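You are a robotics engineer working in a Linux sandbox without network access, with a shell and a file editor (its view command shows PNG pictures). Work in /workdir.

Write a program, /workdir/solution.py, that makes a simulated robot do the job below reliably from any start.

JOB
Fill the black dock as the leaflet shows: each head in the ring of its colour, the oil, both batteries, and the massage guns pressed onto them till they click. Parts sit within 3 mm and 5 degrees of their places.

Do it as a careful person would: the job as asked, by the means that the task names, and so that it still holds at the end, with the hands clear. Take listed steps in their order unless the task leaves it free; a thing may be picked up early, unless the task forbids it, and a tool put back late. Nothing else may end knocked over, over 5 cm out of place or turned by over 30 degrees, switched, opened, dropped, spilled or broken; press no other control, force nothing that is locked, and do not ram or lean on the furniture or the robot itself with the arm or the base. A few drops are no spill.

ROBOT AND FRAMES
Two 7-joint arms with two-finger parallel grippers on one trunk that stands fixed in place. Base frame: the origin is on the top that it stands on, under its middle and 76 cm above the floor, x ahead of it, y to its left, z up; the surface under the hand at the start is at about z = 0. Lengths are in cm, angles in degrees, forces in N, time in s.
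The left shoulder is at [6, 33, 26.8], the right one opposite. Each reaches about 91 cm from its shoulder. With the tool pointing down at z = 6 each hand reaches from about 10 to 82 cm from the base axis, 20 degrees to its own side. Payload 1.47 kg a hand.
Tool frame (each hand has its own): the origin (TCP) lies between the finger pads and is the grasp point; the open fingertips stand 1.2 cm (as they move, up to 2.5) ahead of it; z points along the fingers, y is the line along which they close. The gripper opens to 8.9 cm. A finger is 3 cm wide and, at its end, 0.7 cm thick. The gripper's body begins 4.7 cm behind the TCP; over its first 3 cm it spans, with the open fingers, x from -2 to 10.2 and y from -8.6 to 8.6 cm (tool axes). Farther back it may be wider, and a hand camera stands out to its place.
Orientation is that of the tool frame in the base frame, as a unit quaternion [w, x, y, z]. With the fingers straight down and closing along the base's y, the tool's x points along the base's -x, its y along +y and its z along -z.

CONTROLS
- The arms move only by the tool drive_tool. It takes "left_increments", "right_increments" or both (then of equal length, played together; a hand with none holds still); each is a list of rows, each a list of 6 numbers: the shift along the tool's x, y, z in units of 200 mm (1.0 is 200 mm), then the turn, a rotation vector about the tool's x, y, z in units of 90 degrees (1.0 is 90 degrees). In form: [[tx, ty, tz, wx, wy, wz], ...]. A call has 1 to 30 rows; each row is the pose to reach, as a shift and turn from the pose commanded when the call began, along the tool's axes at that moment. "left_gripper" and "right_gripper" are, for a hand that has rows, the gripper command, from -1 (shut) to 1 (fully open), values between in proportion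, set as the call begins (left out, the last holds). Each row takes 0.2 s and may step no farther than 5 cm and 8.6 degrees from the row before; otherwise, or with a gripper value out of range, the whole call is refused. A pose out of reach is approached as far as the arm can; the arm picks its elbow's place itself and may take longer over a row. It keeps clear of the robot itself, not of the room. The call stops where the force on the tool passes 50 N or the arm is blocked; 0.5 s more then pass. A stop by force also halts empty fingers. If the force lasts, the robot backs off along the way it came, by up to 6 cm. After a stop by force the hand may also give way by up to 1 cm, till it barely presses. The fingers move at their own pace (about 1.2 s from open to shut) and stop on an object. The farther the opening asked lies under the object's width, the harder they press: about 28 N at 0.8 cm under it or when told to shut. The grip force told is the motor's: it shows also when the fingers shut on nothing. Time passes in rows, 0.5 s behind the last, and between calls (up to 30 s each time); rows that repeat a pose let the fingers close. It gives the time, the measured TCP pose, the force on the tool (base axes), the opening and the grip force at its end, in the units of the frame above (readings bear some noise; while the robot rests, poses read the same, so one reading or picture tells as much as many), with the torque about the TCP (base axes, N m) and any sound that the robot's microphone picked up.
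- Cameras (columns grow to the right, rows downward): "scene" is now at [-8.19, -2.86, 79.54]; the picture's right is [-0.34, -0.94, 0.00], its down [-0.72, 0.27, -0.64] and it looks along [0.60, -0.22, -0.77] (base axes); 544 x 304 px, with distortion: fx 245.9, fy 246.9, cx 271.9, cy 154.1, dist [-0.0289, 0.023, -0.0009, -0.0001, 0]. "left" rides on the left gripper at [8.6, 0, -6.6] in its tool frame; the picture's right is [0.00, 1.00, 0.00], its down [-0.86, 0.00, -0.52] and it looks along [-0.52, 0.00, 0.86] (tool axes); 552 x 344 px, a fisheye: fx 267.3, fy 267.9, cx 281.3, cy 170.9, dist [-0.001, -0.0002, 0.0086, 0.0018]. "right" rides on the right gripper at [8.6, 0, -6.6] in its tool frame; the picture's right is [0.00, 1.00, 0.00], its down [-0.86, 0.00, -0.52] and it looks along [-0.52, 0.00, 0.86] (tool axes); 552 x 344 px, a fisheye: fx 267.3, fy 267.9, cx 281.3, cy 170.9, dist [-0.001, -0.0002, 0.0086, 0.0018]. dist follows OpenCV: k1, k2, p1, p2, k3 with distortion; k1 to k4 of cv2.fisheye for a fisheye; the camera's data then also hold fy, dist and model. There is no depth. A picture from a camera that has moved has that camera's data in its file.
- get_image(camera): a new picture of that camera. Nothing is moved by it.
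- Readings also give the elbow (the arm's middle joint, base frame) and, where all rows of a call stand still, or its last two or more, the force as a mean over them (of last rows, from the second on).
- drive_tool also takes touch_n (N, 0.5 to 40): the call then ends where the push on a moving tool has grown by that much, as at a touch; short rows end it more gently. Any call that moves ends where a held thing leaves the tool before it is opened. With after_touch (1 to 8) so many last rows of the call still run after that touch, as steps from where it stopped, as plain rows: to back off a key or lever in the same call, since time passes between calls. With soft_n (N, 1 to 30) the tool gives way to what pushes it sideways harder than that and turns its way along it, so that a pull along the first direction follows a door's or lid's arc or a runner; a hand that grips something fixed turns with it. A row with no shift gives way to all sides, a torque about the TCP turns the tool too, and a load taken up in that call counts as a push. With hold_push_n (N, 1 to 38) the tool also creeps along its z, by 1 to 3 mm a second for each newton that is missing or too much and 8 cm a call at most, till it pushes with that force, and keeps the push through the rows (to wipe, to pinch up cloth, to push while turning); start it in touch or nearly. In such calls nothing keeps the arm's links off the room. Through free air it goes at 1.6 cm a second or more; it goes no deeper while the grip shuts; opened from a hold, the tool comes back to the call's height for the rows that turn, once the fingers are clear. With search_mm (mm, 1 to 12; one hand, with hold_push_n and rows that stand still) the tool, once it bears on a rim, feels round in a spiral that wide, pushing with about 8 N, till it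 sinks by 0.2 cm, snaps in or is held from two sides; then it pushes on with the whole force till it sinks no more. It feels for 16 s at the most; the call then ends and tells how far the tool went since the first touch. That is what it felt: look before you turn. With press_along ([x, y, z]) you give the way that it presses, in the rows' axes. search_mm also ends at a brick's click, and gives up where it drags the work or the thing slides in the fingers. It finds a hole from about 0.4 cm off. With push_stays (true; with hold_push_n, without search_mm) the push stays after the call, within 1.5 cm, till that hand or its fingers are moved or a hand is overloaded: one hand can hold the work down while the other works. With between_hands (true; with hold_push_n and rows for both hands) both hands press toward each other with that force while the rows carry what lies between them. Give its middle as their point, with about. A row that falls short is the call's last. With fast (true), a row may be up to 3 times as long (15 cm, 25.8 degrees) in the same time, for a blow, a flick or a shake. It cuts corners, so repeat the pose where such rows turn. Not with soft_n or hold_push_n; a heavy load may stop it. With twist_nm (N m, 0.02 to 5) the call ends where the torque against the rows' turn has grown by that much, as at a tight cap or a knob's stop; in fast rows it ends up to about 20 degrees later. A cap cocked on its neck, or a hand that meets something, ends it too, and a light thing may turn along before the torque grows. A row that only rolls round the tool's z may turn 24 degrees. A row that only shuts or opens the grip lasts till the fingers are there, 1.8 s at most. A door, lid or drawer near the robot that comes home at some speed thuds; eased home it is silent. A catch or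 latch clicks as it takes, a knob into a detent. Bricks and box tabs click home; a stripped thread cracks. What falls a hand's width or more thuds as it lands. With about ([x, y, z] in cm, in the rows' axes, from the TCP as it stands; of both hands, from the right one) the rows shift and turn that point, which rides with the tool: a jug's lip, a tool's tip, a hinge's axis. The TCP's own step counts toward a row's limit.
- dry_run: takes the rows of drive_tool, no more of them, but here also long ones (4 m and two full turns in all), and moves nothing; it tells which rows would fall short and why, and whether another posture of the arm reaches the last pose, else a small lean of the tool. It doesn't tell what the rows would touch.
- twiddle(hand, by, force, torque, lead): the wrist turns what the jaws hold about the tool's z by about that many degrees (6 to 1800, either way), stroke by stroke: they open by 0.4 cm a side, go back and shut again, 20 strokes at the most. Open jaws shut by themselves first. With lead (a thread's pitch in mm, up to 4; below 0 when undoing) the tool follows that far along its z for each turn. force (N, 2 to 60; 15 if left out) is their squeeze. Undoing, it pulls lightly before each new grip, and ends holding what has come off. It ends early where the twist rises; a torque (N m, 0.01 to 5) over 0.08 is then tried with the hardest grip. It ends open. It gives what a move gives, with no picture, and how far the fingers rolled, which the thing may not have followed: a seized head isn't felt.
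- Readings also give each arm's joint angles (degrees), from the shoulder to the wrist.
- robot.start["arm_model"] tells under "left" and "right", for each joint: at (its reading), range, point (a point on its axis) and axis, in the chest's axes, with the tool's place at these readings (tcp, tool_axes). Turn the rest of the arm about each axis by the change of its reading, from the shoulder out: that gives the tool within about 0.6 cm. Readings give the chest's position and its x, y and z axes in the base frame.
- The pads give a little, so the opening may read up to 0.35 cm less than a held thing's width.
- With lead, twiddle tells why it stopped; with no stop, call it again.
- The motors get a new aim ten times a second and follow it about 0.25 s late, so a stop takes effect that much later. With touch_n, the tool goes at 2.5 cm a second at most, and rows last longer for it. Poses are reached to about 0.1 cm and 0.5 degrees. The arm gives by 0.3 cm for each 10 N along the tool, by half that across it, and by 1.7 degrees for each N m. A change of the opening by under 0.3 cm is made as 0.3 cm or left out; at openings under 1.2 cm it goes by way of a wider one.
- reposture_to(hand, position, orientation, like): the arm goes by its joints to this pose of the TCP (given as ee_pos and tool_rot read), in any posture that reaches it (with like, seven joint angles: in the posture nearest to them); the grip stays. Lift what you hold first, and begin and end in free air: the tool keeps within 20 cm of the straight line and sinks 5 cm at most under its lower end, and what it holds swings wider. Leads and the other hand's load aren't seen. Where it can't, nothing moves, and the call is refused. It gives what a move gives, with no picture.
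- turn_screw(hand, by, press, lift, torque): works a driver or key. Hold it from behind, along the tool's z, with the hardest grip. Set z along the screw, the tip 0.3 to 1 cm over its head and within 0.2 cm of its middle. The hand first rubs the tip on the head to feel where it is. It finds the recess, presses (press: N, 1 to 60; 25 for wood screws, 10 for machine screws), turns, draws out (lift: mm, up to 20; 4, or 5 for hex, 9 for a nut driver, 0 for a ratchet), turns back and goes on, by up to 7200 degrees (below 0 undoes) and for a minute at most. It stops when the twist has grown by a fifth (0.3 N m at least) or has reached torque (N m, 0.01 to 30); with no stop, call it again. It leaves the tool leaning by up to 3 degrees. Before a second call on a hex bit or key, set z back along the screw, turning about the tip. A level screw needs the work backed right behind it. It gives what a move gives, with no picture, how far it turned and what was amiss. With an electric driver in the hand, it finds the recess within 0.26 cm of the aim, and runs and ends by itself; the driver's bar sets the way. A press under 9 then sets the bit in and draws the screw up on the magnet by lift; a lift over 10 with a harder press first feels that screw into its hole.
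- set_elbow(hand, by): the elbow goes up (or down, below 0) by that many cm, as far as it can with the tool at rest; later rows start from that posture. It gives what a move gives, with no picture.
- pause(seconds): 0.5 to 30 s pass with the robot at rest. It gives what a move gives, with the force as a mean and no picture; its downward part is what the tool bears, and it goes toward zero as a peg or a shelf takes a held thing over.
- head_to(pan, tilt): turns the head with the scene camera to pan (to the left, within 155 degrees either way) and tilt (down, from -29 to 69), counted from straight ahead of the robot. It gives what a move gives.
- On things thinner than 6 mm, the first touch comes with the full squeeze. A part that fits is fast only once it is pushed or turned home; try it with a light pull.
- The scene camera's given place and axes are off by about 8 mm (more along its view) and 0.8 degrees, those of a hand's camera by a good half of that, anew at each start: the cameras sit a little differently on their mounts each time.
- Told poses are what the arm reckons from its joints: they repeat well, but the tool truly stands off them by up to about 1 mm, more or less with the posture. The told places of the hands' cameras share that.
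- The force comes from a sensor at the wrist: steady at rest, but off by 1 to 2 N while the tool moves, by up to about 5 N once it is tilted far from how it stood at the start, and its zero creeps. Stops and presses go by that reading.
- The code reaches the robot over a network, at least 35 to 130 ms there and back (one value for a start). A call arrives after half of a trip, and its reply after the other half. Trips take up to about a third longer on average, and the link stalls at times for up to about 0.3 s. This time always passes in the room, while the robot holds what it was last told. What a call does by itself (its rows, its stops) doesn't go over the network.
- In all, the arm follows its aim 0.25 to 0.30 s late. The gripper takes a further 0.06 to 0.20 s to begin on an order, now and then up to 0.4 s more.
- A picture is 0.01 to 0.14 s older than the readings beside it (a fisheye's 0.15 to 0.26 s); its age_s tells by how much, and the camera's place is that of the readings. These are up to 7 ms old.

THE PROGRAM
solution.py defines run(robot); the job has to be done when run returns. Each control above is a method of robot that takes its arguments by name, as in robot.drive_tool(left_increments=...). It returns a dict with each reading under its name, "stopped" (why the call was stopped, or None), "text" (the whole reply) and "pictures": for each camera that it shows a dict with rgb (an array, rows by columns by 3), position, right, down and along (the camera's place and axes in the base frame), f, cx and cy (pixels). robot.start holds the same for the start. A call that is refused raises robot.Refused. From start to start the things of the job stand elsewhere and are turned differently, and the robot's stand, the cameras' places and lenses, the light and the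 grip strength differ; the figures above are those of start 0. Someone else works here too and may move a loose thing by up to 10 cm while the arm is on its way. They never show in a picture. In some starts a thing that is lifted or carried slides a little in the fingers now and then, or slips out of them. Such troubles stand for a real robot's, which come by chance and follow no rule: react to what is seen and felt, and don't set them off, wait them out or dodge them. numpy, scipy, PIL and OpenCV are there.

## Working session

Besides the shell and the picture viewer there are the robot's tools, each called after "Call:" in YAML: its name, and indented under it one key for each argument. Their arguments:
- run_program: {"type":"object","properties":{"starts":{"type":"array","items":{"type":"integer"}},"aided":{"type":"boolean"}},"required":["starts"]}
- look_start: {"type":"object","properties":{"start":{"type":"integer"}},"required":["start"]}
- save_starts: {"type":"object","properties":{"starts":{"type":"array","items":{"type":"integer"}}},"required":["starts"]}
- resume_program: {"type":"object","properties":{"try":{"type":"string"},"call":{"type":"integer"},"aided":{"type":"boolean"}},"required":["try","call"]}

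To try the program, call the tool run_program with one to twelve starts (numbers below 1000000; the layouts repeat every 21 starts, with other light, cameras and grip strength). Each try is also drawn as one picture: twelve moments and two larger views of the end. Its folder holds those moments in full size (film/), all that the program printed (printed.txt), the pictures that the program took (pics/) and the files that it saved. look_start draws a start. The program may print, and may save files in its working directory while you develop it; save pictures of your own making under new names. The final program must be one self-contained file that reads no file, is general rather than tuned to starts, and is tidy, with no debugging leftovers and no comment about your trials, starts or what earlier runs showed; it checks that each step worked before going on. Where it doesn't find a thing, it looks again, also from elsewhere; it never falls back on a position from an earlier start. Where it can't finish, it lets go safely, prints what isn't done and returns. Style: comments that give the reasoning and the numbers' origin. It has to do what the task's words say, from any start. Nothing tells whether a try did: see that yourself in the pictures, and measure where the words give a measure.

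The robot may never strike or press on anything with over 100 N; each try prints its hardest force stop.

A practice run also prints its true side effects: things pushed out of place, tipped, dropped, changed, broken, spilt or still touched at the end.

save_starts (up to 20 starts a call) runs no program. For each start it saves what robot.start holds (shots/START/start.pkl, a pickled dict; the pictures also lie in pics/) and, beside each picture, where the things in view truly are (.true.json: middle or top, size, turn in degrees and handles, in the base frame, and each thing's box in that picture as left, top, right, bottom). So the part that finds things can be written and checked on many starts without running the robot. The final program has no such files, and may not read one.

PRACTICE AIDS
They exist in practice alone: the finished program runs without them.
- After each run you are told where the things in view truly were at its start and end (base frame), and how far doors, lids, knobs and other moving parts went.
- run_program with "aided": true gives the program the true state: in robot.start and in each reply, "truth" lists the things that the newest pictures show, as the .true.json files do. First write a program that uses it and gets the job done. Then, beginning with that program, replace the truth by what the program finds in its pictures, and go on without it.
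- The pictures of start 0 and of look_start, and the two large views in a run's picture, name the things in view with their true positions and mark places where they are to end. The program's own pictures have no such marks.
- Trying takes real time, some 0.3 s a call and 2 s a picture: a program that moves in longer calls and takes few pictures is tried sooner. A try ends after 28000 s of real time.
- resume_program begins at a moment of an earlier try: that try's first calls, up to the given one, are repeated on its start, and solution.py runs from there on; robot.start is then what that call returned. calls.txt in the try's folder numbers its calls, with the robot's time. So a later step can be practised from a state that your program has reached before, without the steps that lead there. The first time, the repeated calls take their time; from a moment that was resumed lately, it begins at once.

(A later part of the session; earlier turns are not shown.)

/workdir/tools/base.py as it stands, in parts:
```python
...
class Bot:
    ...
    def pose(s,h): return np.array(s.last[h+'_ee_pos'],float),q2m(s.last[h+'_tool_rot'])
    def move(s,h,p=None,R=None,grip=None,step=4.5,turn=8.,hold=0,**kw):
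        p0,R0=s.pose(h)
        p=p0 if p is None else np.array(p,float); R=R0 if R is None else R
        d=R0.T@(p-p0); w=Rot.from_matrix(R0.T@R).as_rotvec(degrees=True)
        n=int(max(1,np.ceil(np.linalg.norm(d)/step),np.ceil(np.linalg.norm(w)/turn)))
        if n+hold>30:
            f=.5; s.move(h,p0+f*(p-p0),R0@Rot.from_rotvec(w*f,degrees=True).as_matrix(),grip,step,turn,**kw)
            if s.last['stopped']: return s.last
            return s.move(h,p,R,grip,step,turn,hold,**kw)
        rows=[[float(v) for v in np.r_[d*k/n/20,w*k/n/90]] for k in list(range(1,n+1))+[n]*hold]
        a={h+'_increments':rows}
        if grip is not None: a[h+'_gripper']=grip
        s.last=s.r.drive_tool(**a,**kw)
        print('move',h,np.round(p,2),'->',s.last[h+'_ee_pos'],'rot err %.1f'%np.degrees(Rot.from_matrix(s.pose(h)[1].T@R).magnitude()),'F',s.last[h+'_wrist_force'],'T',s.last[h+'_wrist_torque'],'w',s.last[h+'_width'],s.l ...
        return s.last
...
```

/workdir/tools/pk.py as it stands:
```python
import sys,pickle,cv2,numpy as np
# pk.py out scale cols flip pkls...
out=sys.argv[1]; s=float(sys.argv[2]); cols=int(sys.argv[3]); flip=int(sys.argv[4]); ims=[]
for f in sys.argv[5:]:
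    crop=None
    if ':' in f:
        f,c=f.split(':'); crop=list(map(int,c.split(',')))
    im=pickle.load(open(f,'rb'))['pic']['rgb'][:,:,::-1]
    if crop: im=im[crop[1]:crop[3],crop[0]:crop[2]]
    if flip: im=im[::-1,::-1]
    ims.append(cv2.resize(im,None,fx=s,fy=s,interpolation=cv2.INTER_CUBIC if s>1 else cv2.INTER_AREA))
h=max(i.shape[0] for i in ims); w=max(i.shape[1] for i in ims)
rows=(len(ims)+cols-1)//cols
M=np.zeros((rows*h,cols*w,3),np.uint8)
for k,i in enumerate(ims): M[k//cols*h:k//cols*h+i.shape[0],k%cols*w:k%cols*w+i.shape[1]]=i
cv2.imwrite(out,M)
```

```bash
cd /workdir; grep -v '^   T' runs/012_start0/log.txt | grep -E '^(move|=====)' | cut -c1-260 | sed -e 's/ J \[[^]]*\]//' -e 's/move right//' ; grep -A14 -m1 'time' runs/012_start0/log.txt | head -30; grep -i -E 'sound|click' runs/012_start0/log.txt | head
```

```text
move left [45. 30. 36.] -> [45.07, 29.93, 36.0] rot err 0.0 F [-0.1, 0.0, 0.4] T [-0.02, -0.01, 0.0] w 8.88 0.0 t 2.8  
===== cushion
 [ 61.7 -52.3  26. ] -> [61.68, -52.3, 25.93] rot err 0.2 F [-0.1, -0.1, 0.0] T [0.01, -0.01, 0.0] w 5.49 0.0 t 13.4  
 [ 61.7 -52.3  10.4] -> [61.71, -52.35, 10.44] rot err 0.2 F [0.0, -0.3, 0.2] T [0.05, -0.01, -0.01] w 5.49 0.1 t 15.0  
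 [ 61.7 -52.3   7.4] -> [61.74, -52.25, 7.48] rot err 0.3 F [0.1, -0.2, 0.3] T [0.03, 0.0, -0.01] w 5.49 0.1 t 16.9  
 [ 61.74 -52.25   7.48] -> [61.75, -52.26, 7.47] rot err 0.6 F [0.3, -0.2, 0.4] T [0.05, 0.04, 0.0] w 3.36 28.0 t 18.5  
 [ 61.7 -52.3  26. ] -> [61.64, -52.34, 26.09] rot err 0.5 F [-0.2, -0.2, 0.3] T [0.02, -0.02, 0.0] w 3.36 27.5 t 20.3  
 [ 58.93 -27.18  26.  ] -> [58.89, -27.2, 25.89] rot err 0.2 F [0.0, -0.1, -0.1] T [0.01, 0.01, -0.01] w 3.36 28.2 t 22.9  
 [ 58.93 -27.18  10.6 ] -> [58.94, -27.21, 10.64] rot err 0.2 F [0.0, -0.4, 0.0] T [0.06, 0.0, -0.01] w 3.36 28.1 t 24.8  
 [ 58.93 -27.18   5.1 ] -> [59.03, -27.22, 7.88] rot err 0.1 F [0.9, -0.2, 0.6] T [0.02, -0.04, -0.01] w 3.36 27.7 t 28.7 stopped in row 2 (right hand): the force on the tool changed by as much as was asked
 [ 59.03 -27.22   7.88] -> [59.01, -27.21, 7.88] rot err 0.2 F [0.1, -1.1, 5.3] T [0.01, 0.0, 0.0] w 3.36 28.0 t 30.5  
 [ 59.01 -27.21   7.88] -> [59.17, -27.2, 7.89] rot err 0.1 F [-2.3, -0.8, 14.9] T [-0.02, 0.16, -0.01] w 3.36 27.6 t 32.4  
 [ 59.2  -27.19   7.89] -> [59.21, -27.1, 7.78] rot err 0.6 F [0.1, -0.3, 0.0] T [0.04, 0.02, -0.01] w 5.43 0.1 t 36.7  
 [ 59.21 -27.1   26.  ] -> [58.82, -27.17, 25.13] rot err 0.3 F [-0.5, -0.2, -0.1] T [0.03, -0.07, -0.01] w 5.43 0.0 t 38.5  
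===== wedge
 [ 62.8 -63.4  26. ] -> [62.82, -63.33, 26.02] rot err 0.4 F [0.2, -0.1, 0.2] T [0.01, 0.03, -0.01] w 5.96 0.0 t 43.6  
 [ 62.8 -63.4  10.6] -> [62.75, -63.45, 10.57] rot err 0.5 F [0.2, -0.1, 0.2] T [0.01, 0.04, 0.0] w 5.96 0.0 t 46.0  
 [ 62.8 -63.4   7.6] -> [62.75, -63.35, 7.65] rot err 0.4 F [0.0, -0.3, 0.3] T [0.02, 0.0, -0.01] w 5.96 0.1 t 47.8  
 [ 62.75 -63.35   7.65] -> [62.73, -63.35, 7.64] rot err 0.1 F [0.0, -0.4, 0.4] T [0.05, 0.0, -0.01] w 4.2 27.3 t 50.0  
 [ 62.8 -63.4  26. ] -> [62.86, -63.43, 25.86] rot err 0.3 F [0.2, -0.1, -0.1] T [0.02, 0.03, 0.0] w 4.2 27.4 t 52.5  
 [ 51.54 -28.48  26.  ] -> [51.7, -28.53, 26.06] rot err 0.2 F [0.0, -0.3, -0.1] T [0.04, 0.0, -0.01] w 4.2 27.2 t 55.9  
 [ 51.54 -28.48  10.8 ] -> [51.48, -28.41, 10.82] rot err 0.5 F [0.0, -0.5, -0.1] T [0.07, 0.0, -0.01] w 4.2 27.4 t 57.7  
 [ 51.54 -28.48   5.3 ] -> [51.49, -28.47, 8.12] rot err 0.4 F [-0.2, 0.0, 0.9] T [0.02, 0.04, -0.01] w 4.2 27.8 t 61.6 stopped in row 2 (right hand): the force on the tool changed by as much as was asked; 
 [ 51.49 -28.47   8.12] -> [51.54, -28.49, 8.12] rot err 0.2 F [-2.1, -0.7, 4.9] T [0.06, 0.18, 0.0] w 4.2 27.7 t 63.4  
 [ 51.54 -28.49   8.12] -> [51.56, -28.51, 8.1] rot err 0.3 F [-7.3, -1.6, 15.2] T [0.1, 0.42, 0.02] w 4.2 27.5 t 65.3  
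 [ 51.57 -28.52   8.1 ] -> [51.57, -28.52, 8.1] rot err 0.1 F [0.1, -0.2, 0.1] T [0.03, 0.02, -0.01] w 5.96 0.0 t 68.9  
 [ 51.57 -28.52  26.  ] -> [51.4, -28.5, 25.25] rot err 0.4 F [-0.4, 0.4, -0.1] T [-0.04, -0.04, 0.01] w 5.96 0.0 t 70.3  
===== bullet
 [ 63.5 -47.4  26. ] -> [63.47, -47.39, 26.03] rot err 0.3 F [0.8, -0.4, -0.2] T [0.04, 0.08, -0.01] w 4.48 0.1 t 74.8  
 [ 63.5 -47.4  10. ] -> [63.49, -47.47, 9.96] rot err 0.4 F [0.0, -0.5, 0.2] T [0.07, 0.0, 0.0] w 4.48 0.2 t 76.5  
 [ 63.5 -47.4   7. ] -> [63.53, -47.36, 7.0] rot err 0.5 F [0.0, -0.5, 0.2] T [0.07, 0.0, 0.0] w 4.48 0.0 t 78.3  
 [ 63.53 -47.36   7.  ] -> [63.54, -47.37, 7.03] rot err 0.0 F [-0.1, -0.5, 0.2] T [0.07, -0.02, 0.0] w 2.41 28.1 t 79.9  
 [ 63.5 -47.4  26. ] -> [63.43, -47.41, 26.02] rot err 0.4 F [0.5, -0.1, 0.7] T [0.02, 0.07, 0.01] w 2.41 27.6 t 81.7  
 [ 60.19 -32.89  26.  ] -> [60.2, -32.87, 25.93] rot err 0.3 F [0.1, -0.3, -0.2] T [0.04, 0.01, 0.0] w 2.41 27.7 t 84.5  
 [ 60.19 -32.89  10.2 ] -> [60.12, -32.91, 10.21] rot err 0.2 F [0.0, -0.5, 0.3] T [0.07, 0.0, -0.01] w 2.41 28.4 t 86.3  
 [ 60.19 -32.89   4.7 ] -> [60.08, -32.9, 9.18] rot err 0.2 F [0.2, -0.3, 0.0] T [0.05, 0.03, 0.0] w 2.41 27.7 t 89.5 stopped in row 1 (right hand): the force on the tool changed by as much as was asked; th
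 [ 60.08 -32.9    9.18] -> [60.12, -32.9, 8.36] rot err 0.1 F [-0.8, -0.8, 0.2] T [0.01, 0.05, 0.0] w 2.41 27.9 t 91.4  
 [ 60.12 -32.9    8.36] -> [60.21, -32.92, 7.45] rot err 0.3 F [-8.7, -1.8, 15.7] T [0.04, 0.42, 0.03] w 2.41 28.0 t 93.2  
 [ 60.22 -32.93   7.45] -> [60.2, -32.9, 7.44] rot err 0.1 F [0.2, -0.3, 0.3] T [0.04, 0.02, -0.01] w 4.45 0.0 t 96.8  
 [ 60.2 -32.9  26. ] -> [60.02, -32.88, 25.18] rot err 0.5 F [-0.1, -0.4, -0.1] T [0.05, -0.01, -0.01] w 4.45 0.1 t 98.5  
===== oil
 [ 54.9 -44.4  26. ] -> [54.88, -44.4, 26.0] rot err 0.4 F [-0.3, -0.5, 0.2] T [0.06, -0.05, -0.01] w 4.96 0.0 t 103.0  
 [ 54.9 -44.4  13.5] -> [54.87, -44.43, 13.43] rot err 0.4 F [0.1, -0.4, 0.2] T [0.05, 0.01, -0.01] w 4.96 0.0 t 104.4  
 [ 54.9 -44.4  10.5] -> [54.84, -44.4, 10.52] rot err 0.4 F [-0.1, -0.2, 0.4] T [0.02, -0.02, -0.01] w 4.96 0.1 t 106.2  
 [ 54.84 -44.4   10.52] -> [54.89, -44.43, 10.52] rot err 0.0 F [0.4, -0.4, 0.4] T [0.05, 0.01, -0.01] w 2.97 27.4 t 107.9  
 [ 54.9 -44.4  26. ] -> [54.82, -44.41, 26.01] rot err 0.4 F [0.2, -0.3, -1.2] T [0.03, 0.03, 0.0] w 2.97 27.7 t 109.3  
 [ 50.26 -21.19  26.  ] -> [50.32, -21.07, 25.85] rot err 0.2 F [0.0, -0.3, -0.8] T [0.05, 0.0, 0.0] w 2.97 27.5 t 111.3  
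 [ 50.26 -21.19  13.7 ] -> [50.3, -21.31, 13.75] rot err 0.2 F [-0.1, -0.3, -0.6] T [0.04, -0.01, 0.0] w 2.97 28.0 t 112.9  
 [ 50.26 -21.19   8.2 ] -> [50.35, -21.23, 10.95] rot err 0.1 F [0.2, 0.4, 0.8] T [0.08, 0.02, -0.01] w 2.91 28.1 t 116.8 stopped in row 2 (right hand): the force on the tool changed by as much as was asked; 
 [ 50.35 -21.23  10.95] -> [50.39, -21.22, 10.94] rot err 0.1 F [-1.0, -0.4, 4.2] T [0.06, 0.06, -0.01] w 2.91 27.6 t 118.7  
 [ 50.39 -21.22  10.94] -> [50.53, -21.19, 10.96] rot err 0.2 F [-3.8, -0.7, 14.9] T [0.0, 0.17, -0.01] w 2.91 27.7 t 120.5  
 [ 50.55 -21.18  10.97] -> [50.53, -21.2, 10.96] rot err 0.0 F [0.1, -0.3, 0.3] T [0.05, 0.01, -0.01] w 5.04 0.0 t 124.1  
 [ 50.53 -21.2   26.  ] -> [50.39, -21.2, 25.26] rot err 0.4 F [0.0, -0.1, 0.3] T [0.02, 0.0, -0.01] w 5.04 0.0 t 125.7  
===== battery
 [ 54.  -65.4  26. ] -> [53.77, -65.28, 25.86] rot err 0.4 F [-0.1, -0.6, 0.2] T [0.08, -0.02, 0.0] w 5.52 0.1 t 131.0  
 [ 54.  -65.4  10.5] -> [54.02, -65.44, 10.48] rot err 0.4 F [0.1, -0.3, 0.2] T [0.04, 0.01, 0.0] w 5.52 0.0 t 133.4  
 [ 54.  -65.4   7.5] -> [54.01, -65.52, 7.46] rot err 0.5 F [0.0, -0.3, 0.5] T [0.03, -0.01, -0.01] w 5.52 0.1 t 135.2  
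 [ 54.01 -65.52   7.46] -> [54.02, -65.53, 7.49] rot err 0.2 F [0.0, -0.2, 0.5] T [0.03, -0.04, -0.01] w 4.0 27.6 t 136.9  
 [ 54.  -65.4  26. ] -> [53.88, -65.35, 25.91] rot err 0.3 F [0.0, -0.4, -1.6] T [0.05, 0.0, 0.0] w 4.0 27.5 t 138.5  
 [ 57.64 -19.89  26.  ] -> [57.9, -19.86, 26.05] rot err 0.0 F [-0.1, -0.5, -1.3] T [0.05, -0.05, 0.0] w 4.0 27.3 t 141.3  
 [ 57.64 -19.89  10.7 ] -> [57.6, -20.02, 10.6] rot err 0.1 F [0.0, -0.5, -1.4] T [0.07, 0.0, -0.01] w 4.0 27.6 t 143.2  
 [ 57.64 -19.89   5.2 ] -> [57.66, -19.9, 7.88] rot err 0.2 F [-0.2, -1.1, 0.6] T [0.12, -0.01, -0.01] w 4.0 27.4 t 147.0 stopped in row 2 (right hand): the force on the tool changed by as much as was asked
 [ 57.66 -19.9    7.88] -> [57.72, -19.89, 7.87] rot err 0.0 F [-1.0, -0.8, 2.7] T [0.07, -0.01, 0.0] w 4.0 27.7 t 148.9  
 [ 57.72 -19.89   7.87] -> [57.75, -19.86, 7.87] rot err 0.1 F [-5.1, -2.3, 13.3] T [0.12, 0.11, -0.07] w 4.0 27.4 t 150.7  
 [ 57.75 -19.86   7.87] -> [57.76, -19.87, 7.86] rot err 0.0 F [-10.9, -2.7, 24.1] T [0.01, 0.24, 0.06] w 4.0 27.5 t 152.6  
 [ 57.76 -19.87   7.86] -> [57.72, -19.87, 7.85] rot err 0.1 F [-0.2, -0.3, 0.3] T [0.04, -0.03, -0.01] w 5.43 0.0 t 156.6  
 [ 57.72 -19.87  26.  ] -> [57.79, -19.94, 24.59] rot err 0.3 F [0.0, -0.2, 0.2] T [0.03, 0.0, 0.0] w 5.43 0.1 t 159.1  
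===== gun
 [ 54.37 -55.4   26.  ] -> [54.26, -55.32, 25.96] rot err 0.3 F [-0.7, -0.1, 0.5] T [0.03, -0.1, 0.0] w 7.03 0.0 t 163.6  
 [ 54.37 -55.4   13.2 ] -> [54.41, -55.38, 13.28] rot err 0.1 F [0.1, -0.3, 0.4] T [0.05, 0.01, -0.01] w 7.03 0.1 t 165.8  
 [ 54.37 -55.4   10.2 ] -> [54.33, -55.43, 10.24] rot err 0.1 F [-0.1, -0.5, 0.1] T [0.07, -0.02, 0.0] w 7.03 0.0 t 167.7  
 [ 54.33 -55.43  10.24] -> [54.32, -55.44, 10.23] rot err 0.0 F [0.5, -0.7, 0.3] T [0.06, 0.0, 0.0] w 5.01 26.7 t 169.8  
 [ 54.37 -55.4   26.  ] -> [54.33, -55.36, 25.79] rot err 0.4 F [0.0, -0.4, -4.8] T [0.08, 0.01, 0.0] w 5.01 26.9 t 171.3  
 [ 57.64 -19.89  26.  ] -> [57.71, -19.97, 26.15] rot err 0.5 F [0.1, -0.5, -3.8] T [0.07, 0.02, 0.0] w 5.01 26.9 t 176.3  
 [ 57.64 -19.89  19.2 ] -> [57.71, -19.88, 19.16] rot err 0.4 F [-0.1, -0.4, -3.5] T [0.04, -0.02, -0.01] w 5.01 27.3 t 177.7  
 [ 57.64 -19.89  13.7 ] -> [57.65, -19.89, 16.26] rot err 0.4 F [0.3, -0.3, -2.5] T [0.03, -0.01, 0.0] w 5.01 26.9 t 181.7 stopped in row 2 (right hand): the force on the tool changed by as much as was ask
 [ 57.65 -19.89  16.26] -> [57.68, -19.88, 16.25] rot err 0.0 F [0.2, -0.3, 2.8] T [0.03, 0.05, 0.0] w 5.01 26.9 t 183.5  
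 [ 57.68 -19.88  16.25] -> [57.71, -19.87, 16.24] rot err 0.0 F [-0.5, -0.7, 7.4] T [-0.04, 0.12, 0.0] w 5.01 26.8 t 185.3  
 [ 57.71 -19.87  16.24] -> [57.76, -19.86, 16.24] rot err 0.0 F [-1.2, -1.3, 10.6] T [-0.04, 0.26, 0.0] w 5.01 27.3 t 187.2  
 [ 57.76 -19.86  16.24] -> [57.77, -19.86, 16.23] rot err 0.1 F [-2.1, -1.1, 15.0] T [-0.05, 0.33, 0.0] w 5.01 27.2 t 189.0  
 [ 57.77 -19.86  16.23] -> [57.97, -19.83, 16.16] rot err 0.3 F [-4.0, -1.9, 21.9] T [-0.03, 0.37, -0.01] w 4.96 26.9 t 190.9  
 [ 57.97 -19.83  16.16] -> [58.15, -19.77, 16.0] rot err 1.0 F [-2.4, -1.9, 24.4] T [0.13, -0.05, 0.01] w 4.96 26.6 t 192.7  
 [ 58.15 -19.77  16.  ] -> [58.28, -19.75, 15.79] rot err 0.4 F [-2.5, -1.8, 30.0] T [0.13, -0.02, 0.03] w 4.96 27.0 t 194.6  
 [ 58.29 -19.75  15.79] -> [58.22, -19.8, 15.81] rot err 0.1 F [0.0, -0.6, 0.1] T [0.09, -0.01, 0.0] w 7.0 0.0 t 199.4  
 [ 58.22 -19.8   26.  ] -> [57.92, -19.87, 23.74] rot err 1.8 F [-0.2, -0.6, -0.1] T [0.1, -0.02, -0.01] w 7.0 0.1 t 200.6  
time: 26.4
left_ee_pos: [45.0, 30.02, 36.05]
left_tool_rot: [0.0, 1.0, -0.001, -0.001]
left_wrist_force: [-0.5, -0.1, 0.2]
left_mean force: [-0.22, -0.06, 0.06]
left_wrist_torque: [0.0, -0.07, 0.01]
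left_width: 8.88
left_finger_force: 0.1
left_joint angles: [3.6, -16.5, 0.6, 112.1, 0.2, 84.5, 4.1]
left_elbow: [2.7, 33.2, 56.4]
right_ee_pos: [58.95, -27.21, 10.63]
right_tool_rot: [0.001, 0.996, 0.087, -0.001]
right_wrist_force: [0.1, -0.2, 0.1]
right_mean force: [0.11, -0.22, -0.04]
right_wrist_torque: [0.04, 0.02, -0.01]
```

View /workdir/runs/012_start0/film.png

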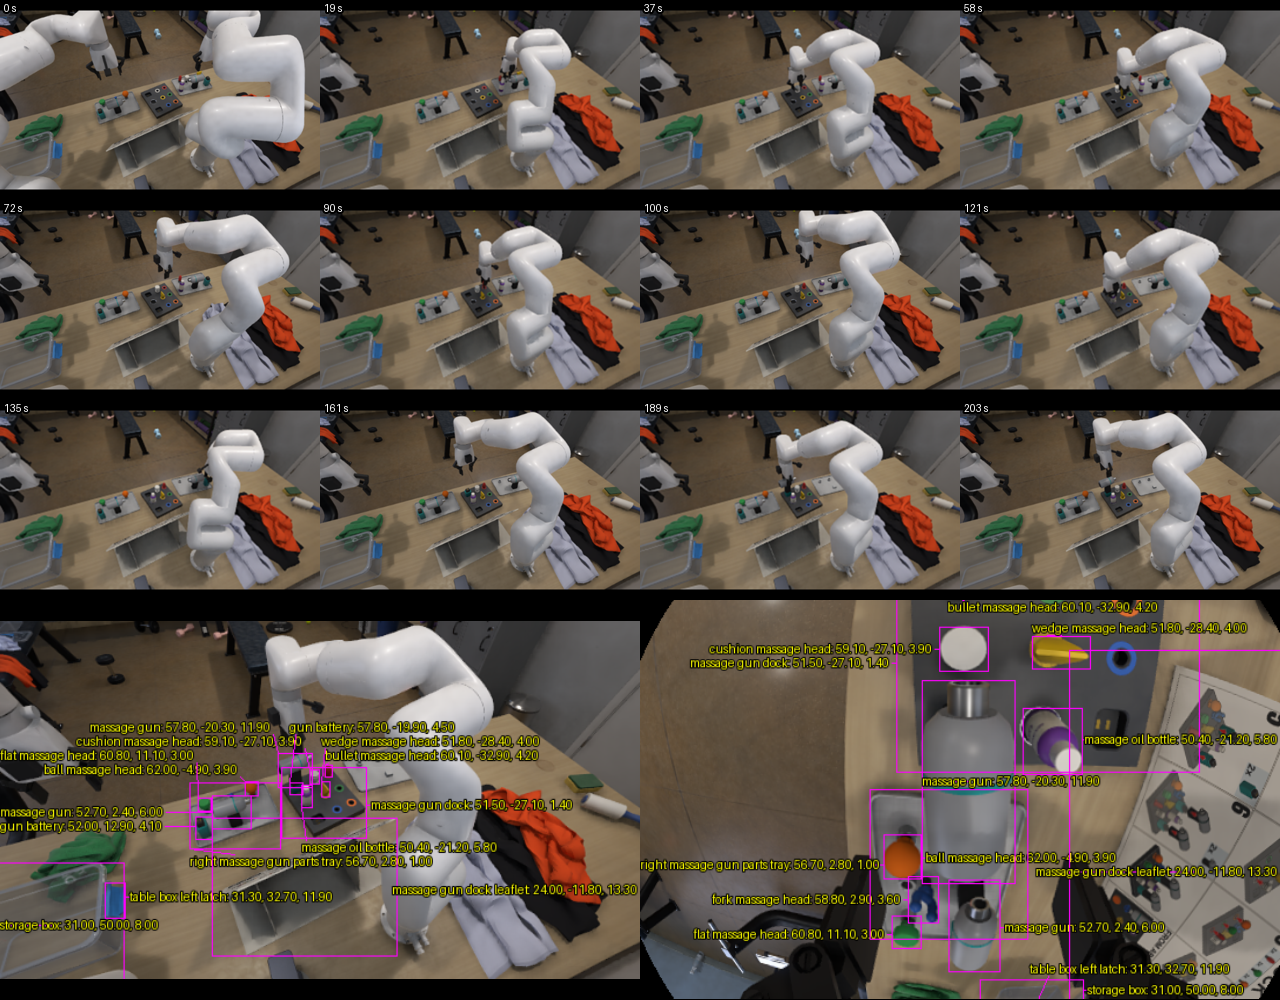

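```bash
cd /workdir; ls runs/012_start0 | head -50; tail -22 runs/012_start0/calls.txt | cut -c1-400; grep '^   T' runs/012_start0/log.txt | tail -8; python - <<'E'
import pickle
for n in ('gun_in','gun_over','battery_in'):
    d=pickle.load(open(f'runs/012_start0/p_{n}.pkl','rb')); print(d['last'].keys()); 
    for t in d['truth']: 
        if 'gun' in t['name']: print(t)
print(d['last']['text'])
E
```

```text
calls.txt
film
film.png
log.txt
p_battery_done.pkl
p_battery_in.pkl
p_battery_over.pkl
p_bullet_done.pkl
p_bullet_in.pkl
p_bullet_over.pkl
p_cushion_done.pkl
p_cushion_in.pkl
p_cushion_over.pkl
p_gun_done.pkl
p_gun_in.pkl
p_gun_over.pkl
p_oil_done.pkl
p_oil_in.pkl
p_oil_over.pkl
p_wedge_done.pkl
p_wedge_in.pkl
p_wedge_over.pkl
pics
printed.txt
solution.py
102 167.7 s drive_tool
103 169.8 s drive_tool
104 171.3 s drive_tool
105 176.3 s drive_tool
106 177.7 s drive_tool
107 179.3 s pause
108 179.4 s get_image
109 181.7 s drive_tool
110 183.5 s drive_tool
111 185.3 s drive_tool
112 187.2 s drive_tool
113 189.0 s drive_tool
114 190.9 s drive_tool
115 192.7 s drive_tool
116 194.6 s drive_tool
117 196.2 s pause
118 196.3 s get_image
119 199.4 s drive_tool
120 200.6 s drive_tool
121 202.2 s pause
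122 202.3 s get_image
123 202.5 s get_image
   T {'name': 'gun battery', 'centre': [57.9, -19.8, 4.5], 'size': [3.4, 4.0, 7.3], 'yaw': 10.0, 'tilt': 0, 'foot_top_z': [0.8, 8.1]}
   T {'name': 'massage gun dock', 'centre': [51.5, -27.1, 1.4], 'size': [23.6, 20.0, 2.8], 'yaw': 10.0, 'tilt': 0, 'foot_top_z': [0.0, 2.9]}
   T {'name': 'bullet massage head', 'centre': [60.1, -32.9, 4.2], 'size': [2.4, 2.4, 6.8], 'yaw': 8.0, 'tilt': 0, 'foot_top_z': [0.8, 7.6]}
   T {'name': 'wedge massage head', 'centre': [51.8, -28.4, 4.0], 'size': [4.2, 2.2, 6.4], 'yaw': 10.0, 'tilt': 0, 'foot_top_z': [0.8, 7.2]}
   T {'name': 'cushion massage head', 'centre': [59.1, -27.1, 3.9], 'size': [3.5, 3.5, 6.2], 'yaw': 120.0, 'tilt': 0, 'foot_top_z': [0.8, 7.0]}
   T {'name': 'massage oil bottle', 'centre': [50.4, -21.2, 5.8], 'size': [3.4, 3.3, 10.0], 'yaw': 100.0, 'tilt': 0, 'foot_top_z': [0.8, 10.8]}
   T {'name': 'gun battery', 'centre': [57.8, -19.9, 4.5], 'size': [3.4, 4.0, 7.3], 'yaw': 10.0, 'tilt': 0, 'foot_top_z': [0.8, 8.1]}
   T {'name': 'massage gun', 'centre': [57.8, -20.3, 11.9], 'size': [5.0, 11.4, 11.1], 'yaw': 10.0, 'tilt': 0, 'foot_top_z': [6.3, 17.4]}
dict_keys(['stopped', 'text', 'time', 'left_ee_pos', 'left_tool_rot', 'left_wrist_force', 'left_mean force', 'left_wrist_torque', 'left_width', 'left_finger_force', 'left_joint angles', 'left_elbow', 'right_ee_pos', 'right_tool_rot', 'right_wrist_force', 'right_mean force', 'right_wrist_torque', 'right_width', 'right_finger_force', 'right_joint angles', 'right_elbow', 'chest position', 'chest axes', 'head pan, tilt', 'truth'])
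{'name': 'massage gun dock', 'centre': [51.5, -27.1, 1.4], 'size': [23.6, 20.0, 2.8], 'yaw': 10.0, 'tilt': 0, 'foot_top_z': [0.0, 2.9]}
{'name': 'gun battery', 'centre': [58.0, -19.8, 4.5], 'size': [3.4, 4.0, 7.3], 'yaw': 10.0, 'tilt': 2, 'foot_top_z': [0.8, 8.2]}
{'name': 'gun battery', 'centre': [52.0, 12.9, 4.1], 'size': [3.4, 4.0, 7.3], 'yaw': 94.0, 'tilt': 0, 'foot_top_z': [0.4, 7.7]}
{'name': 'massage gun', 'centre': [58.4, -20.2, 11.9], 'size': [5.0, 11.4, 11.1], 'yaw': 10.0, 'tilt': 2, 'foot_top_z': [6.2, 17.6]}
{'name': 'massage gun', 'centre': [52.7, 2.4, 6.0], 'size': [5.0, 11.4, 11.1], 'yaw': 4.0, 'tilt': 0, 'foot_top_z': [0.4, 11.5]}
{'name': 'right massage gun parts tray', 'centre': [56.7, 2.8, 1.0], 'size': [27.5, 18.0, 2.0], 'yaw': 94.0, 'tilt': 0, 'foot_top_z': [0.0, 2.0]}
{'name': 'massage gun dock leaflet', 'centre': [24.0, -11.8, 13.3], 'size': [42.0, 19.3, 26.5], 'yaw': 96.0, 'tilt': 0, 'foot_top_z': [0.0, 26.5]}
dict_keys(['stopped', 'text', 'time', 'left_ee_pos', 'left_tool_rot', 'left_wrist_force', 'left_mean force', 'left_wrist_torque', 'left_width', 'left_finger_force', 'left_joint angles', 'left_elbow', 'right_ee_pos', 'right_tool_rot', 'right_wrist_force', 'right_mean force', 'right_wrist_torque', 'right_width', 'right_finger_force', 'right_joint angles', 'right_elbow', 'chest position', 'chest axes', 'head pan, tilt', 'truth'])
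{'name': 'massage gun dock', 'centre': [51.5, -27.1, 1.4], 'size': [23.6, 20.0, 2.8], 'yaw': 10.0, 'tilt': 0, 'foot_top_z': [0.0, 2.9]}
{'name': 'gun battery', 'centre': [57.9, -19.8, 4.5], 'size': [3.4, 4.0, 7.3], 'yaw': 10.0, 'tilt': 0, 'foot_top_z': [0.8, 8.1]}
{'name': 'gun battery', 'centre': [52.0, 12.9, 4.1], 'size': [3.4, 4.0, 7.3], 'yaw': 94.0, 'tilt': 0, 'foot_top_z': [0.4, 7.7]}
{'name': 'massage gun', 'centre': [57.9, -20.3, 15.0], 'size': [5.0, 11.4, 11.1], 'yaw': 10.0, 'tilt': 0, 'foot_top_z': [9.4, 20.5]}
{'name': 'massage gun', 'centre': [52.7, 2.4, 6.0], 'size': [5.0, 11.4, 11.1], 'yaw': 4.0, 'tilt': 0, 'foot_top_z': [0.4, 11.5]}
{'name': 'right massage gun parts tray', 'centre': [56.7, 2.8, 1.0], 'size': [27.5, 18.0, 2.0], 'yaw': 94.0, 'tilt': 0, 'foot_top_z': [0.0, 2.0]}
{'name': 'massage gun dock leaflet', 'centre': [24.0, -11.8, 13.3], 'size': [42.0, 19.3, 26.5], 'yaw': 96.0, 'tilt': 0, 'foot_top_z': [0.0, 26.5]}
dict_keys(['stopped', 'text', 'time', 'left_ee_pos', 'left_tool_rot', 'left_wrist_force', 'left_mean force', 'left_wrist_torque', 'left_width', 'left_finger_force', 'left_joint angles', 'left_elbow', 'right_ee_pos', 'right_tool_rot', 'right_wrist_force', 'right_mean force', 'right_wrist_torque', 'right_width', 'right_finger_force', 'right_joint angles', 'right_elbow', 'chest position', 'chest axes', 'head pan, tilt', 'truth'])
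{'name': 'massage gun dock', 'centre': [51.5, -27.1, 1.4], 'size': [23.6, 20.0, 2.8], 'yaw': 10.0, 'tilt': 0, 'foot_top_z': [0.0, 2.9]}
{'name': 'gun battery', 'centre': [57.9, -19.8, 4.5], 'size': [3.4, 4.0, 7.3], 'yaw': 10.0, 'tilt': 0, 'foot_top_z': [0.8, 8.1]}
{'name': 'gun battery', 'centre': [52.0, 12.9, 4.1], 'size': [3.4, 4.0, 7.3], 'yaw': 94.0, 'tilt': 0, 'foot_top_z': [0.4, 7.7]}
{'name': 'massage gun', 'centre': [54.4, -54.9, 6.0], 'size': [5.0, 11.4, 11.1], 'yaw': 177.0, 'tilt': 0, 'foot_top_z': [0.4, 11.5]}
{'name': 'massage gun', 'centre': [52.7, 2.4, 6.0], 'size': [5.0, 11.4, 11.1], 'yaw': 4.0, 'tilt': 0, 'foot_top_z': [0.4, 11.5]}
{'name': 'right massage gun parts tray', 'centre': [56.7, 2.8, 1.0], 'size': [27.5, 18.0, 2.0], 'yaw': 94.0, 'tilt': 0, 'foot_top_z': [0.0, 2.0]}
{'name': 'massage gun dock leaflet', 'centre': [24.0, -11.8, 13.3], 'size': [42.0, 19.3, 26.5], 'yaw': 96.0, 'tilt': 0, 'foot_top_z': [0.0, 26.5]}
{'name': 'left massage gun parts tray', 'centre': [58.4, -55.2, 1.0], 'size': [27.5, 18.0, 2.0], 'yaw': 87.0, 'tilt': 0, 'foot_top_z': [0.0, 2.0]}
time: 154.2
left_ee_pos: [44.98, 30.02, 36.06]
left_tool_rot: [0.001, 1.0, -0.001, -0.001]
left_wrist_force: [-0.4, 0.0, -0.1]
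left_mean force: [-0.21, -0.05, -0.13]
left_wrist_torque: [-0.01, -0.06, 0.0]
left_width: 8.88
left_finger_force: 0.1
left_joint angles: [3.6, -16.5, 0.6, 112.1, 0.2, 84.5, 4.1]
left_elbow: [2.7, 33.2, 56.4]
right_ee_pos: [57.76, -19.87, 7.86]
right_tool_rot: [0.001, 0.996, 0.087, 0.002]
right_wrist_force: [-10.5, -2.9, 23.7]
right_mean force: [-10.68, -2.84, 23.69]
right_wrist_torque: [0.13, 0.3, -0.02]
right_width: 4.0
right_finger_force: 27.8
right_joint angles: [16.2, 23.1, -2.0, 112.8, 1.0, 43.9, 3.6]
right_elbow: [21.71, -28.62, 51.69]
chest position: [0.01, -0.0, 26.79]
chest axes: [[1.0, 0.0, 0.0005], [0.0, 1.0, -0.0002], [-0.0005, 0.0002, 1.0]]
head pan, tilt: [-20.1, 50.5]
```

```bash
cd /workdir; cat > tools/e3.py <<'E'
STD=('time','left_','right_','chest','head pan')
def extra(r): return [l for l in r['text'].split('\n') if not l.startswith(STD)],[k for k in r if not k.startswith(STD+('text','stopped','truth','pictures'))]
def run(robot):
    b=Bot(robot); h='right'
    b.last=robot.pause(seconds=.5)
    p,R=b.pose(h)
    def tell():
        r=robot.get_image(camera='right')
        print([ (t['centre'],t['foot_top_z'],t['tilt']) for t in r['truth'] if t['name']=='massage gun' and t['centre'][1]<-12])
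    b.move(h,p-[0,0,2.4],R,touch_n=3); print(extra(b.last))
    for k in range(12):
        p2,_=b.pose(h)
        b.move(h,[p[0],p[1],p[2]-2.4-.1*(k+1)-(0 if k<8 else .15*(k-7))],R,hold=2); print(extra(b.last))
    tell()
    b.move(h,p,R,touch_n=6); print(extra(b.last)); tell()
E
cat tools/base.py tools/e3.py | sed -e "s/,'J',s.last\[h+'_joint angles'\]//" > solution.py
```

```text
(no output)
```

Call:
resume_program:
  try: "012_start0"
  call: 108
  aided: true

```text
start 0: the program ran to its end; ended at 199 s after 17 calls; force stops 0; side effects: dock gun a is still touched; picture: runs/013_start0/film.png
truly, at the start (base frame, cm): massage gun dock middle [51.3, -27.1, 1.4], turned 10.0 degrees; ball massage head middle [62.0, -4.9, 3.9], turned 94.0 degrees; flat massage head middle [60.8, 11.1, 3.0], turned 94.0 degrees; bullet massage head middle [63.5, -47.4, 3.8], turned 87.0 degrees; fork massage head middle [58.8, 2.9, 3.6], turned 142.0 degrees; wedge massage head middle [62.8, -63.4, 3.6], turned 87.0 degrees; cushion massage head middle [61.7, -52.3, 3.5], turned 107.0 degrees; massage oil bottle middle [54.9, -44.4, 5.4], turned 87.0 degrees; gun battery middle [54.0, -65.4, 4.1], turned 87.0 degrees; gun battery middle [52.0, 12.9, 4.1], turned 94.0 degrees; massage gun middle [54.4, -54.9, 6.0], turned 177.0 degrees; massage gun middle [52.7, 2.4, 6.0], turned 4.0 degrees; right massage gun parts tray middle [56.7, 2.8, 1.0], turned 94.0 degrees; massage gun dock leaflet middle [24.0, -11.8, 13.3], turned 96.0 degrees; left massage gun parts tray middle [58.4, -55.2, 1.0], turned 87.0 degrees; table box left latch middle [31.3, 32.7, 11.9], turned to 148.0 degrees (shut 0.0, open 150.0)
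truly, at the end (base frame, cm): massage gun dock middle [51.5, -27.1, 1.4], turned 10.0 degrees; ball massage head middle [62.0, -4.9, 3.9], turned 94.0 degrees; flat massage head middle [60.8, 11.1, 3.0], turned 94.0 degrees; bullet massage head middle [60.1, -32.9, 4.2], turned 8.0 degrees; fork massage head middle [58.8, 2.9, 3.6], turned 142.0 degrees; wedge massage head middle [51.8, -28.4, 4.0], turned 10.0 degrees; cushion massage head middle [59.1, -27.1, 3.9], turned 120.0 degrees; massage oil bottle middle [50.4, -21.2, 5.8], turned 100.0 degrees; gun battery middle [57.8, -19.9, 4.5], turned 10.0 degrees; gun battery middle [52.0, 12.9, 4.1], turned 94.0 degrees; massage gun middle [57.9, -20.3, 11.9], turned 10.0 degrees; massage gun middle [52.7, 2.4, 6.0], turned 4.0 degrees; right massage gun parts tray middle [56.7, 2.8, 1.0], turned 94.0 degrees; table box left latch middle [31.3, 32.7, 11.9], turned to 148.0 degrees (shut 0.0, open 150.0); massage gun dock leaflet middle [24.0, -11.8, 13.3], turned 96.0 degrees; storage box middle [31.0, 50.0, 8.0], turned 91.0 degrees
truly, parts that move: table box left latch turns from 0 (shut) to 150 (open) degrees: 148 at the start, 148 to 148 on the way, 148 at the end
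])
move right [ 57.71 -19.89  16.24] -> [57.76, -19.92, 16.26] rot err 0.2 F [-0.6, 0.0, -2.7] T [0.06, 0.03, -0.01] w 5.01 27.1 t 189.6  
(["right joints allow a turn about the tool's z of: [90.0, -280.0]"], ["right joints allow a turn about the tool's z of"])
move right [ 57.71 -19.89  16.14] -> [57.69, -19.9, 16.28] rot err 0.6 F [0.2, -0.5, -0.4] T [0.04, 0.05, 0.0] w 5.01 27.1 t 190.9  
(["right joints allow a turn about the tool's z of: [90.0, -280.0]"], ["right joints allow a turn about the tool's z of"])
move right [ 57.71 -19.89  16.04] -> [57.74, -19.88, 16.25] rot err 0.2 F [0.4, -0.6, 2.8] T [0.0, 0.07, 0.0] w 5.01 26.7 t 192.1  
(["right joints allow a turn about the tool's z of: [90.0, -280.0]"], ["right joints allow a turn about the tool's z of"])
move right [ 57.71 -19.89  15.79] -> [57.81, -19.87, 16.24] rot err 0.2 F [-1.9, -1.6, 10.8] T [-0.09, 0.28, -0.01] w 5.01 26.5 t 193.3  
(["right joints allow a turn about the tool's z of: [90.0, -280.0]"], ["right joints allow a turn about the tool's z of"])
move right [ 57.71 -19.89  15.54] -> [57.88, -19.81, 16.19] rot err 0.4 F [-3.0, -1.4, 18.3] T [0.06, 0.25, -0.01] w 4.96 26.6 t 194.6  
(["right joints allow a turn about the tool's z of: [90.0, -280.0]"], ["right joints allow a turn about the tool's z of"])
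move right [ 57.71 -19.89  15.29] -> [58.05, -19.81, 15.99] rot err 1.2 F [-2.9, -1.6, 27.8] T [0.1, 0.08, 0.02] w 4.96 27.1 t 195.8  
(["right joints allow a turn about the tool's z of: [90.0, -280.0]", 'heard: snap'], ["right joints allow a turn about the tool's z of", 'heard'])
move right [ 57.71 -19.89  15.04] -> [57.86, -19.84, 15.33] rot err 0.7 F [-0.7, -0.9, 30.8] T [0.14, -0.03, 0.0] w 4.96 26.8 t 197.1  
(["right joints allow a turn about the tool's z of: [90.0, -280.0]"], ["right joints allow a turn about the tool's z of"])
[([58.0, -20.3, 11.9], [6.3, 17.4], 0)]
move right [ 57.71 -19.89  19.24] -> [57.72, -19.91, 15.32] rot err 0.4 F [-0.5, -0.2, -1.0] T [0.09, 0.1, -0.01] w 4.96 26.3 t 198.5 stopped in row 1 (right hand): the force on the tool changed by as much as was asked; the commanded pose now lies on the row's line, as far along as the tool got 
(["right joints allow a turn about the tool's z of: [90.0, -280.0]", "stopped in row 1 (right hand): the force on the tool changed by as much as was asked; the commanded pose now lies on the row's line, as far along as the tool got"], ["right joints allow a turn about the tool's z of"])
[([57.9, -20.3, 11.9], [6.3, 17.4], 0)]
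```

```bash
cd /workdir; python - <<'E'
import pickle
p,m=pickle.load(open('v/m0.pkl','rb'))
for k in p: print(k,{a:round(float(v),2) for a,v in p[k].items()})
E
D=runs/011_start0; python tools/pk.py v/a.png 3 4 1 $D/p_{cushion_0,wedge_0,wedge_1,bullet_0,ball_0,fork_0,fork_1,battery_0}.pkl:220,90,340,220; python - <<'E'
import pickle,numpy as np
for s in range(21):
    st=pickle.load(open(f'/workdir/shots/{s}/start.pkl','rb'))
    print(s,st['left_joint angles'],st['right_joint angles'])
m=st['arm_model']['right']; print(m['range'], st['arm_model']['left']['range'])
E
```

```text
dock {'col': 7.5, 'r1': -1.4, 'r2': -7.2, 'back': 6.0, 'ro': 1.68, 'ri': 1.0, 'oo': 2.11, 'oi': 1.86, 'top': 2.6, 'hx': 11.78, 'hy': 9.98}
cushion {'sr': 0.69, 'sz': 2.16, 'cr': 1.09, 'cz': 2.94, 'r1': 1.69, 'z1': 3.1, 'z2': 3.85, 'r2': 1.69, 'z3': 4.3, 'z4': 5.05, 'r3': 1.63, 'z5': 5.66, 'top': 5.87}
wedge {'sr': 0.69, 'sz': 2.13, 'cr': 1.1, 'cz': 2.64, 'w1': 3.45, 'd1': 2.14, 'w2': 4.13, 'd2': 1.31, 'w3': 4.48, 'd3': 0.52, 'top': 6.35}
bullet {'sr': 0.68, 'sz': 2.15, 'cr': 1.09, 'cz': 2.8, 'r': 1.2, 'zc': 3.75, 'h': 2.87}
ball {'sr': 0.69, 'sz': 2.12, 'cr': 1.1, 'cz': 2.75, 'r': 2.09, 'zc': 4.72, 'h': 2.08}
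flat {'sr': 0.51, 'sz': 2.05, 'cr': 1.31, 'cz': 2.9, 'r': 1.82, 'z0': 3.4, 'r0': 1.5, 'z1': 3.37, 'z2': 4.93, 'top': 4.94, 'rt': 1.88}
fork {'sr': 0.69, 'sz': 2.17, 'cr': 1.07, 'cz': 2.97, 'bx': 1.39, 'bz': 6.07, 'br': 0.75, 'pr': 0.65, 'pz': 4.03, 'px': 1.41, 'mz': 3.38, 'mr': 0.59, 'mx': 1.09}
oil {'r': 1.71, 'z1': 2.5, 'z2': 7.02, 'z3': 7.22, 'r4': 1.41, 'z4': 8.09, 'r5': 0.76, 'z5': 8.28, 'rc': 1.05, 'top': 9.77}
battery {'w': 3.36, 'd': 3.98, 'c': 0.84, 'h': 5.46, 'pw': 2.15, 'pd': 2.76, 'pc': 0.4, 'top': 7.02}
gun {'w': 3.51, 'd': 4.05, 'c': 0.98, 'w2': 3.14, 'd2': 3.8, 'zm': 4.3, 'zb': 8.48, 'r': 2.47, 'rear': -5.24, 'b0': 1.25, 'b1': 1.7, 'n0': 3.18, 'n1': 4.05, 'rn1': 2.16, 'n2': 4.75, 'rn2': 1.46, 'rs': 1.02, 'tip': 6.17, 'rb': 2.45, 'rc': 1.48}
0 [22.8, 16.8, 16.6, 80.1, -4.7, 83.8, -140.7] [-53.0, -31.0, 23.1, 122.0, 11.8, 87.1, 146.5]
1 [31.0, 9.8, 10.1, 85.6, -1.7, 84.8, -138.9] [-59.9, -9.8, 39.9, 108.4, 6.4, 79.2, 158.4]
2 [22.6, 5.7, 14.3, 110.6, -1.6, 63.8, -142.5] [-57.2, -25.6, 34.7, 128.0, 14.8, 74.0, 150.6]
3 [24.8, 8.4, 15.9, 91.9, -2.4, 79.9, -138.9] [-63.6, -15.6, 43.5, 112.4, 10.9, 79.3, 156.8]
4 [16.1, 10.2, 21.3, 97.3, -3.8, 73.2, -141.8] [-30.5, -17.5, -27.4, 115.2, -7.9, 80.6, 124.5]
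5 [43.7, 4.4, 5.4, 103.1, -0.5, 72.6, -130.8] [-62.4, -27.2, 41.7, 126.5, 18.3, 75.2, 151.2]
6 [25.5, 10.0, 16.4, 86.5, -2.9, 83.9, -138.0] [-58.0, -32.9, 34.9, 132.2, 18.6, 76.5, 147.9]
7 [-79.4, -21.6, 51.5, 130.3, 18.6, 64.7, 141.9] [56.8, -46.7, -39.0, 125.9, -27.3, 93.2, -153.9]
8 [27.9, 5.2, 9.9, 99.1, -0.9, 75.7, -141.9] [-43.4, -18.2, 25.2, 129.3, 8.3, 67.5, 157.4]
9 [24.6, 5.0, 12.8, 90.3, -1.2, 84.8, -142.5] [-61.4, -15.1, -1.3, 121.9, -0.4, 73.3, 117.4]
10 [4.9, 22.0, 32.9, 86.1, -12.1, 75.5, -141.0] [-74.8, -17.7, 55.0, 120.4, 15.3, 70.6, 153.6]
11 [26.5, 4.6, 10.8, 92.3, -0.9, 83.1, -142.7] [-42.3, -10.6, 22.0, 121.3, 4.2, 68.6, 157.8]
12 [24.7, 7.6, 15.2, 89.6, -2.0, 83.1, -140.1] [-69.8, -21.8, 44.1, 121.2, 15.6, 75.4, 148.1]
13 [45.1, 4.9, 4.6, 95.3, -0.4, 79.9, -130.3] [-43.0, -20.6, 12.3, 127.5, 4.5, 72.8, 147.3]
14 [27.9, 7.9, 12.1, 89.6, -1.7, 82.7, -139.9] [-61.2, -26.7, 40.1, 119.8, 17.0, 81.6, 153.2]
15 [2.5, 17.1, 32.0, 90.3, -9.2, 75.2, -144.2] [-63.6, -15.4, 0.2, 119.1, 0.0, 76.3, 116.6]
16 [34.6, -9.0, 5.7, 110.9, 1.0, 77.8, -140.1] [-65.7, -13.6, 42.1, 122.0, 9.8, 68.6, 152.0]
17 [12.2, 16.4, 26.1, 87.1, -7.3, 78.2, -141.1] [-63.2, -24.1, 26.2, 116.7, 10.4, 85.3, 140.1]
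18 [38.0, -6.3, 4.1, 108.1, 0.5, 78.1, -138.1] [-68.7, -17.9, 46.5, 122.4, 13.6, 70.5, 151.9]
19 [36.3, 14.8, 7.3, 98.8, -2.0, 66.5, -135.9] [-4.9, -26.2, -49.2, 113.5, -19.6, 84.7, 130.8]
20 [25.5, 10.9, 17.2, 90.6, -3.3, 79.1, -136.9] [52.3, -26.0, -97.8, 89.8, -25.8, 86.8, 135.1]
[[-175.0, 175.0], [-116.0, 118.0], [-175.0, 175.0], [-3.0, 181.0], [-175.0, 175.0], [-95.0, 178.0], [-175.0, 175.0]] [[-175.0, 175.0], [-116.0, 118.0], [-175.0, 175.0], [-3.0, 181.0], [-175.0, 175.0], [-95.0, 178.0], [-175.0, 175.0]]
```

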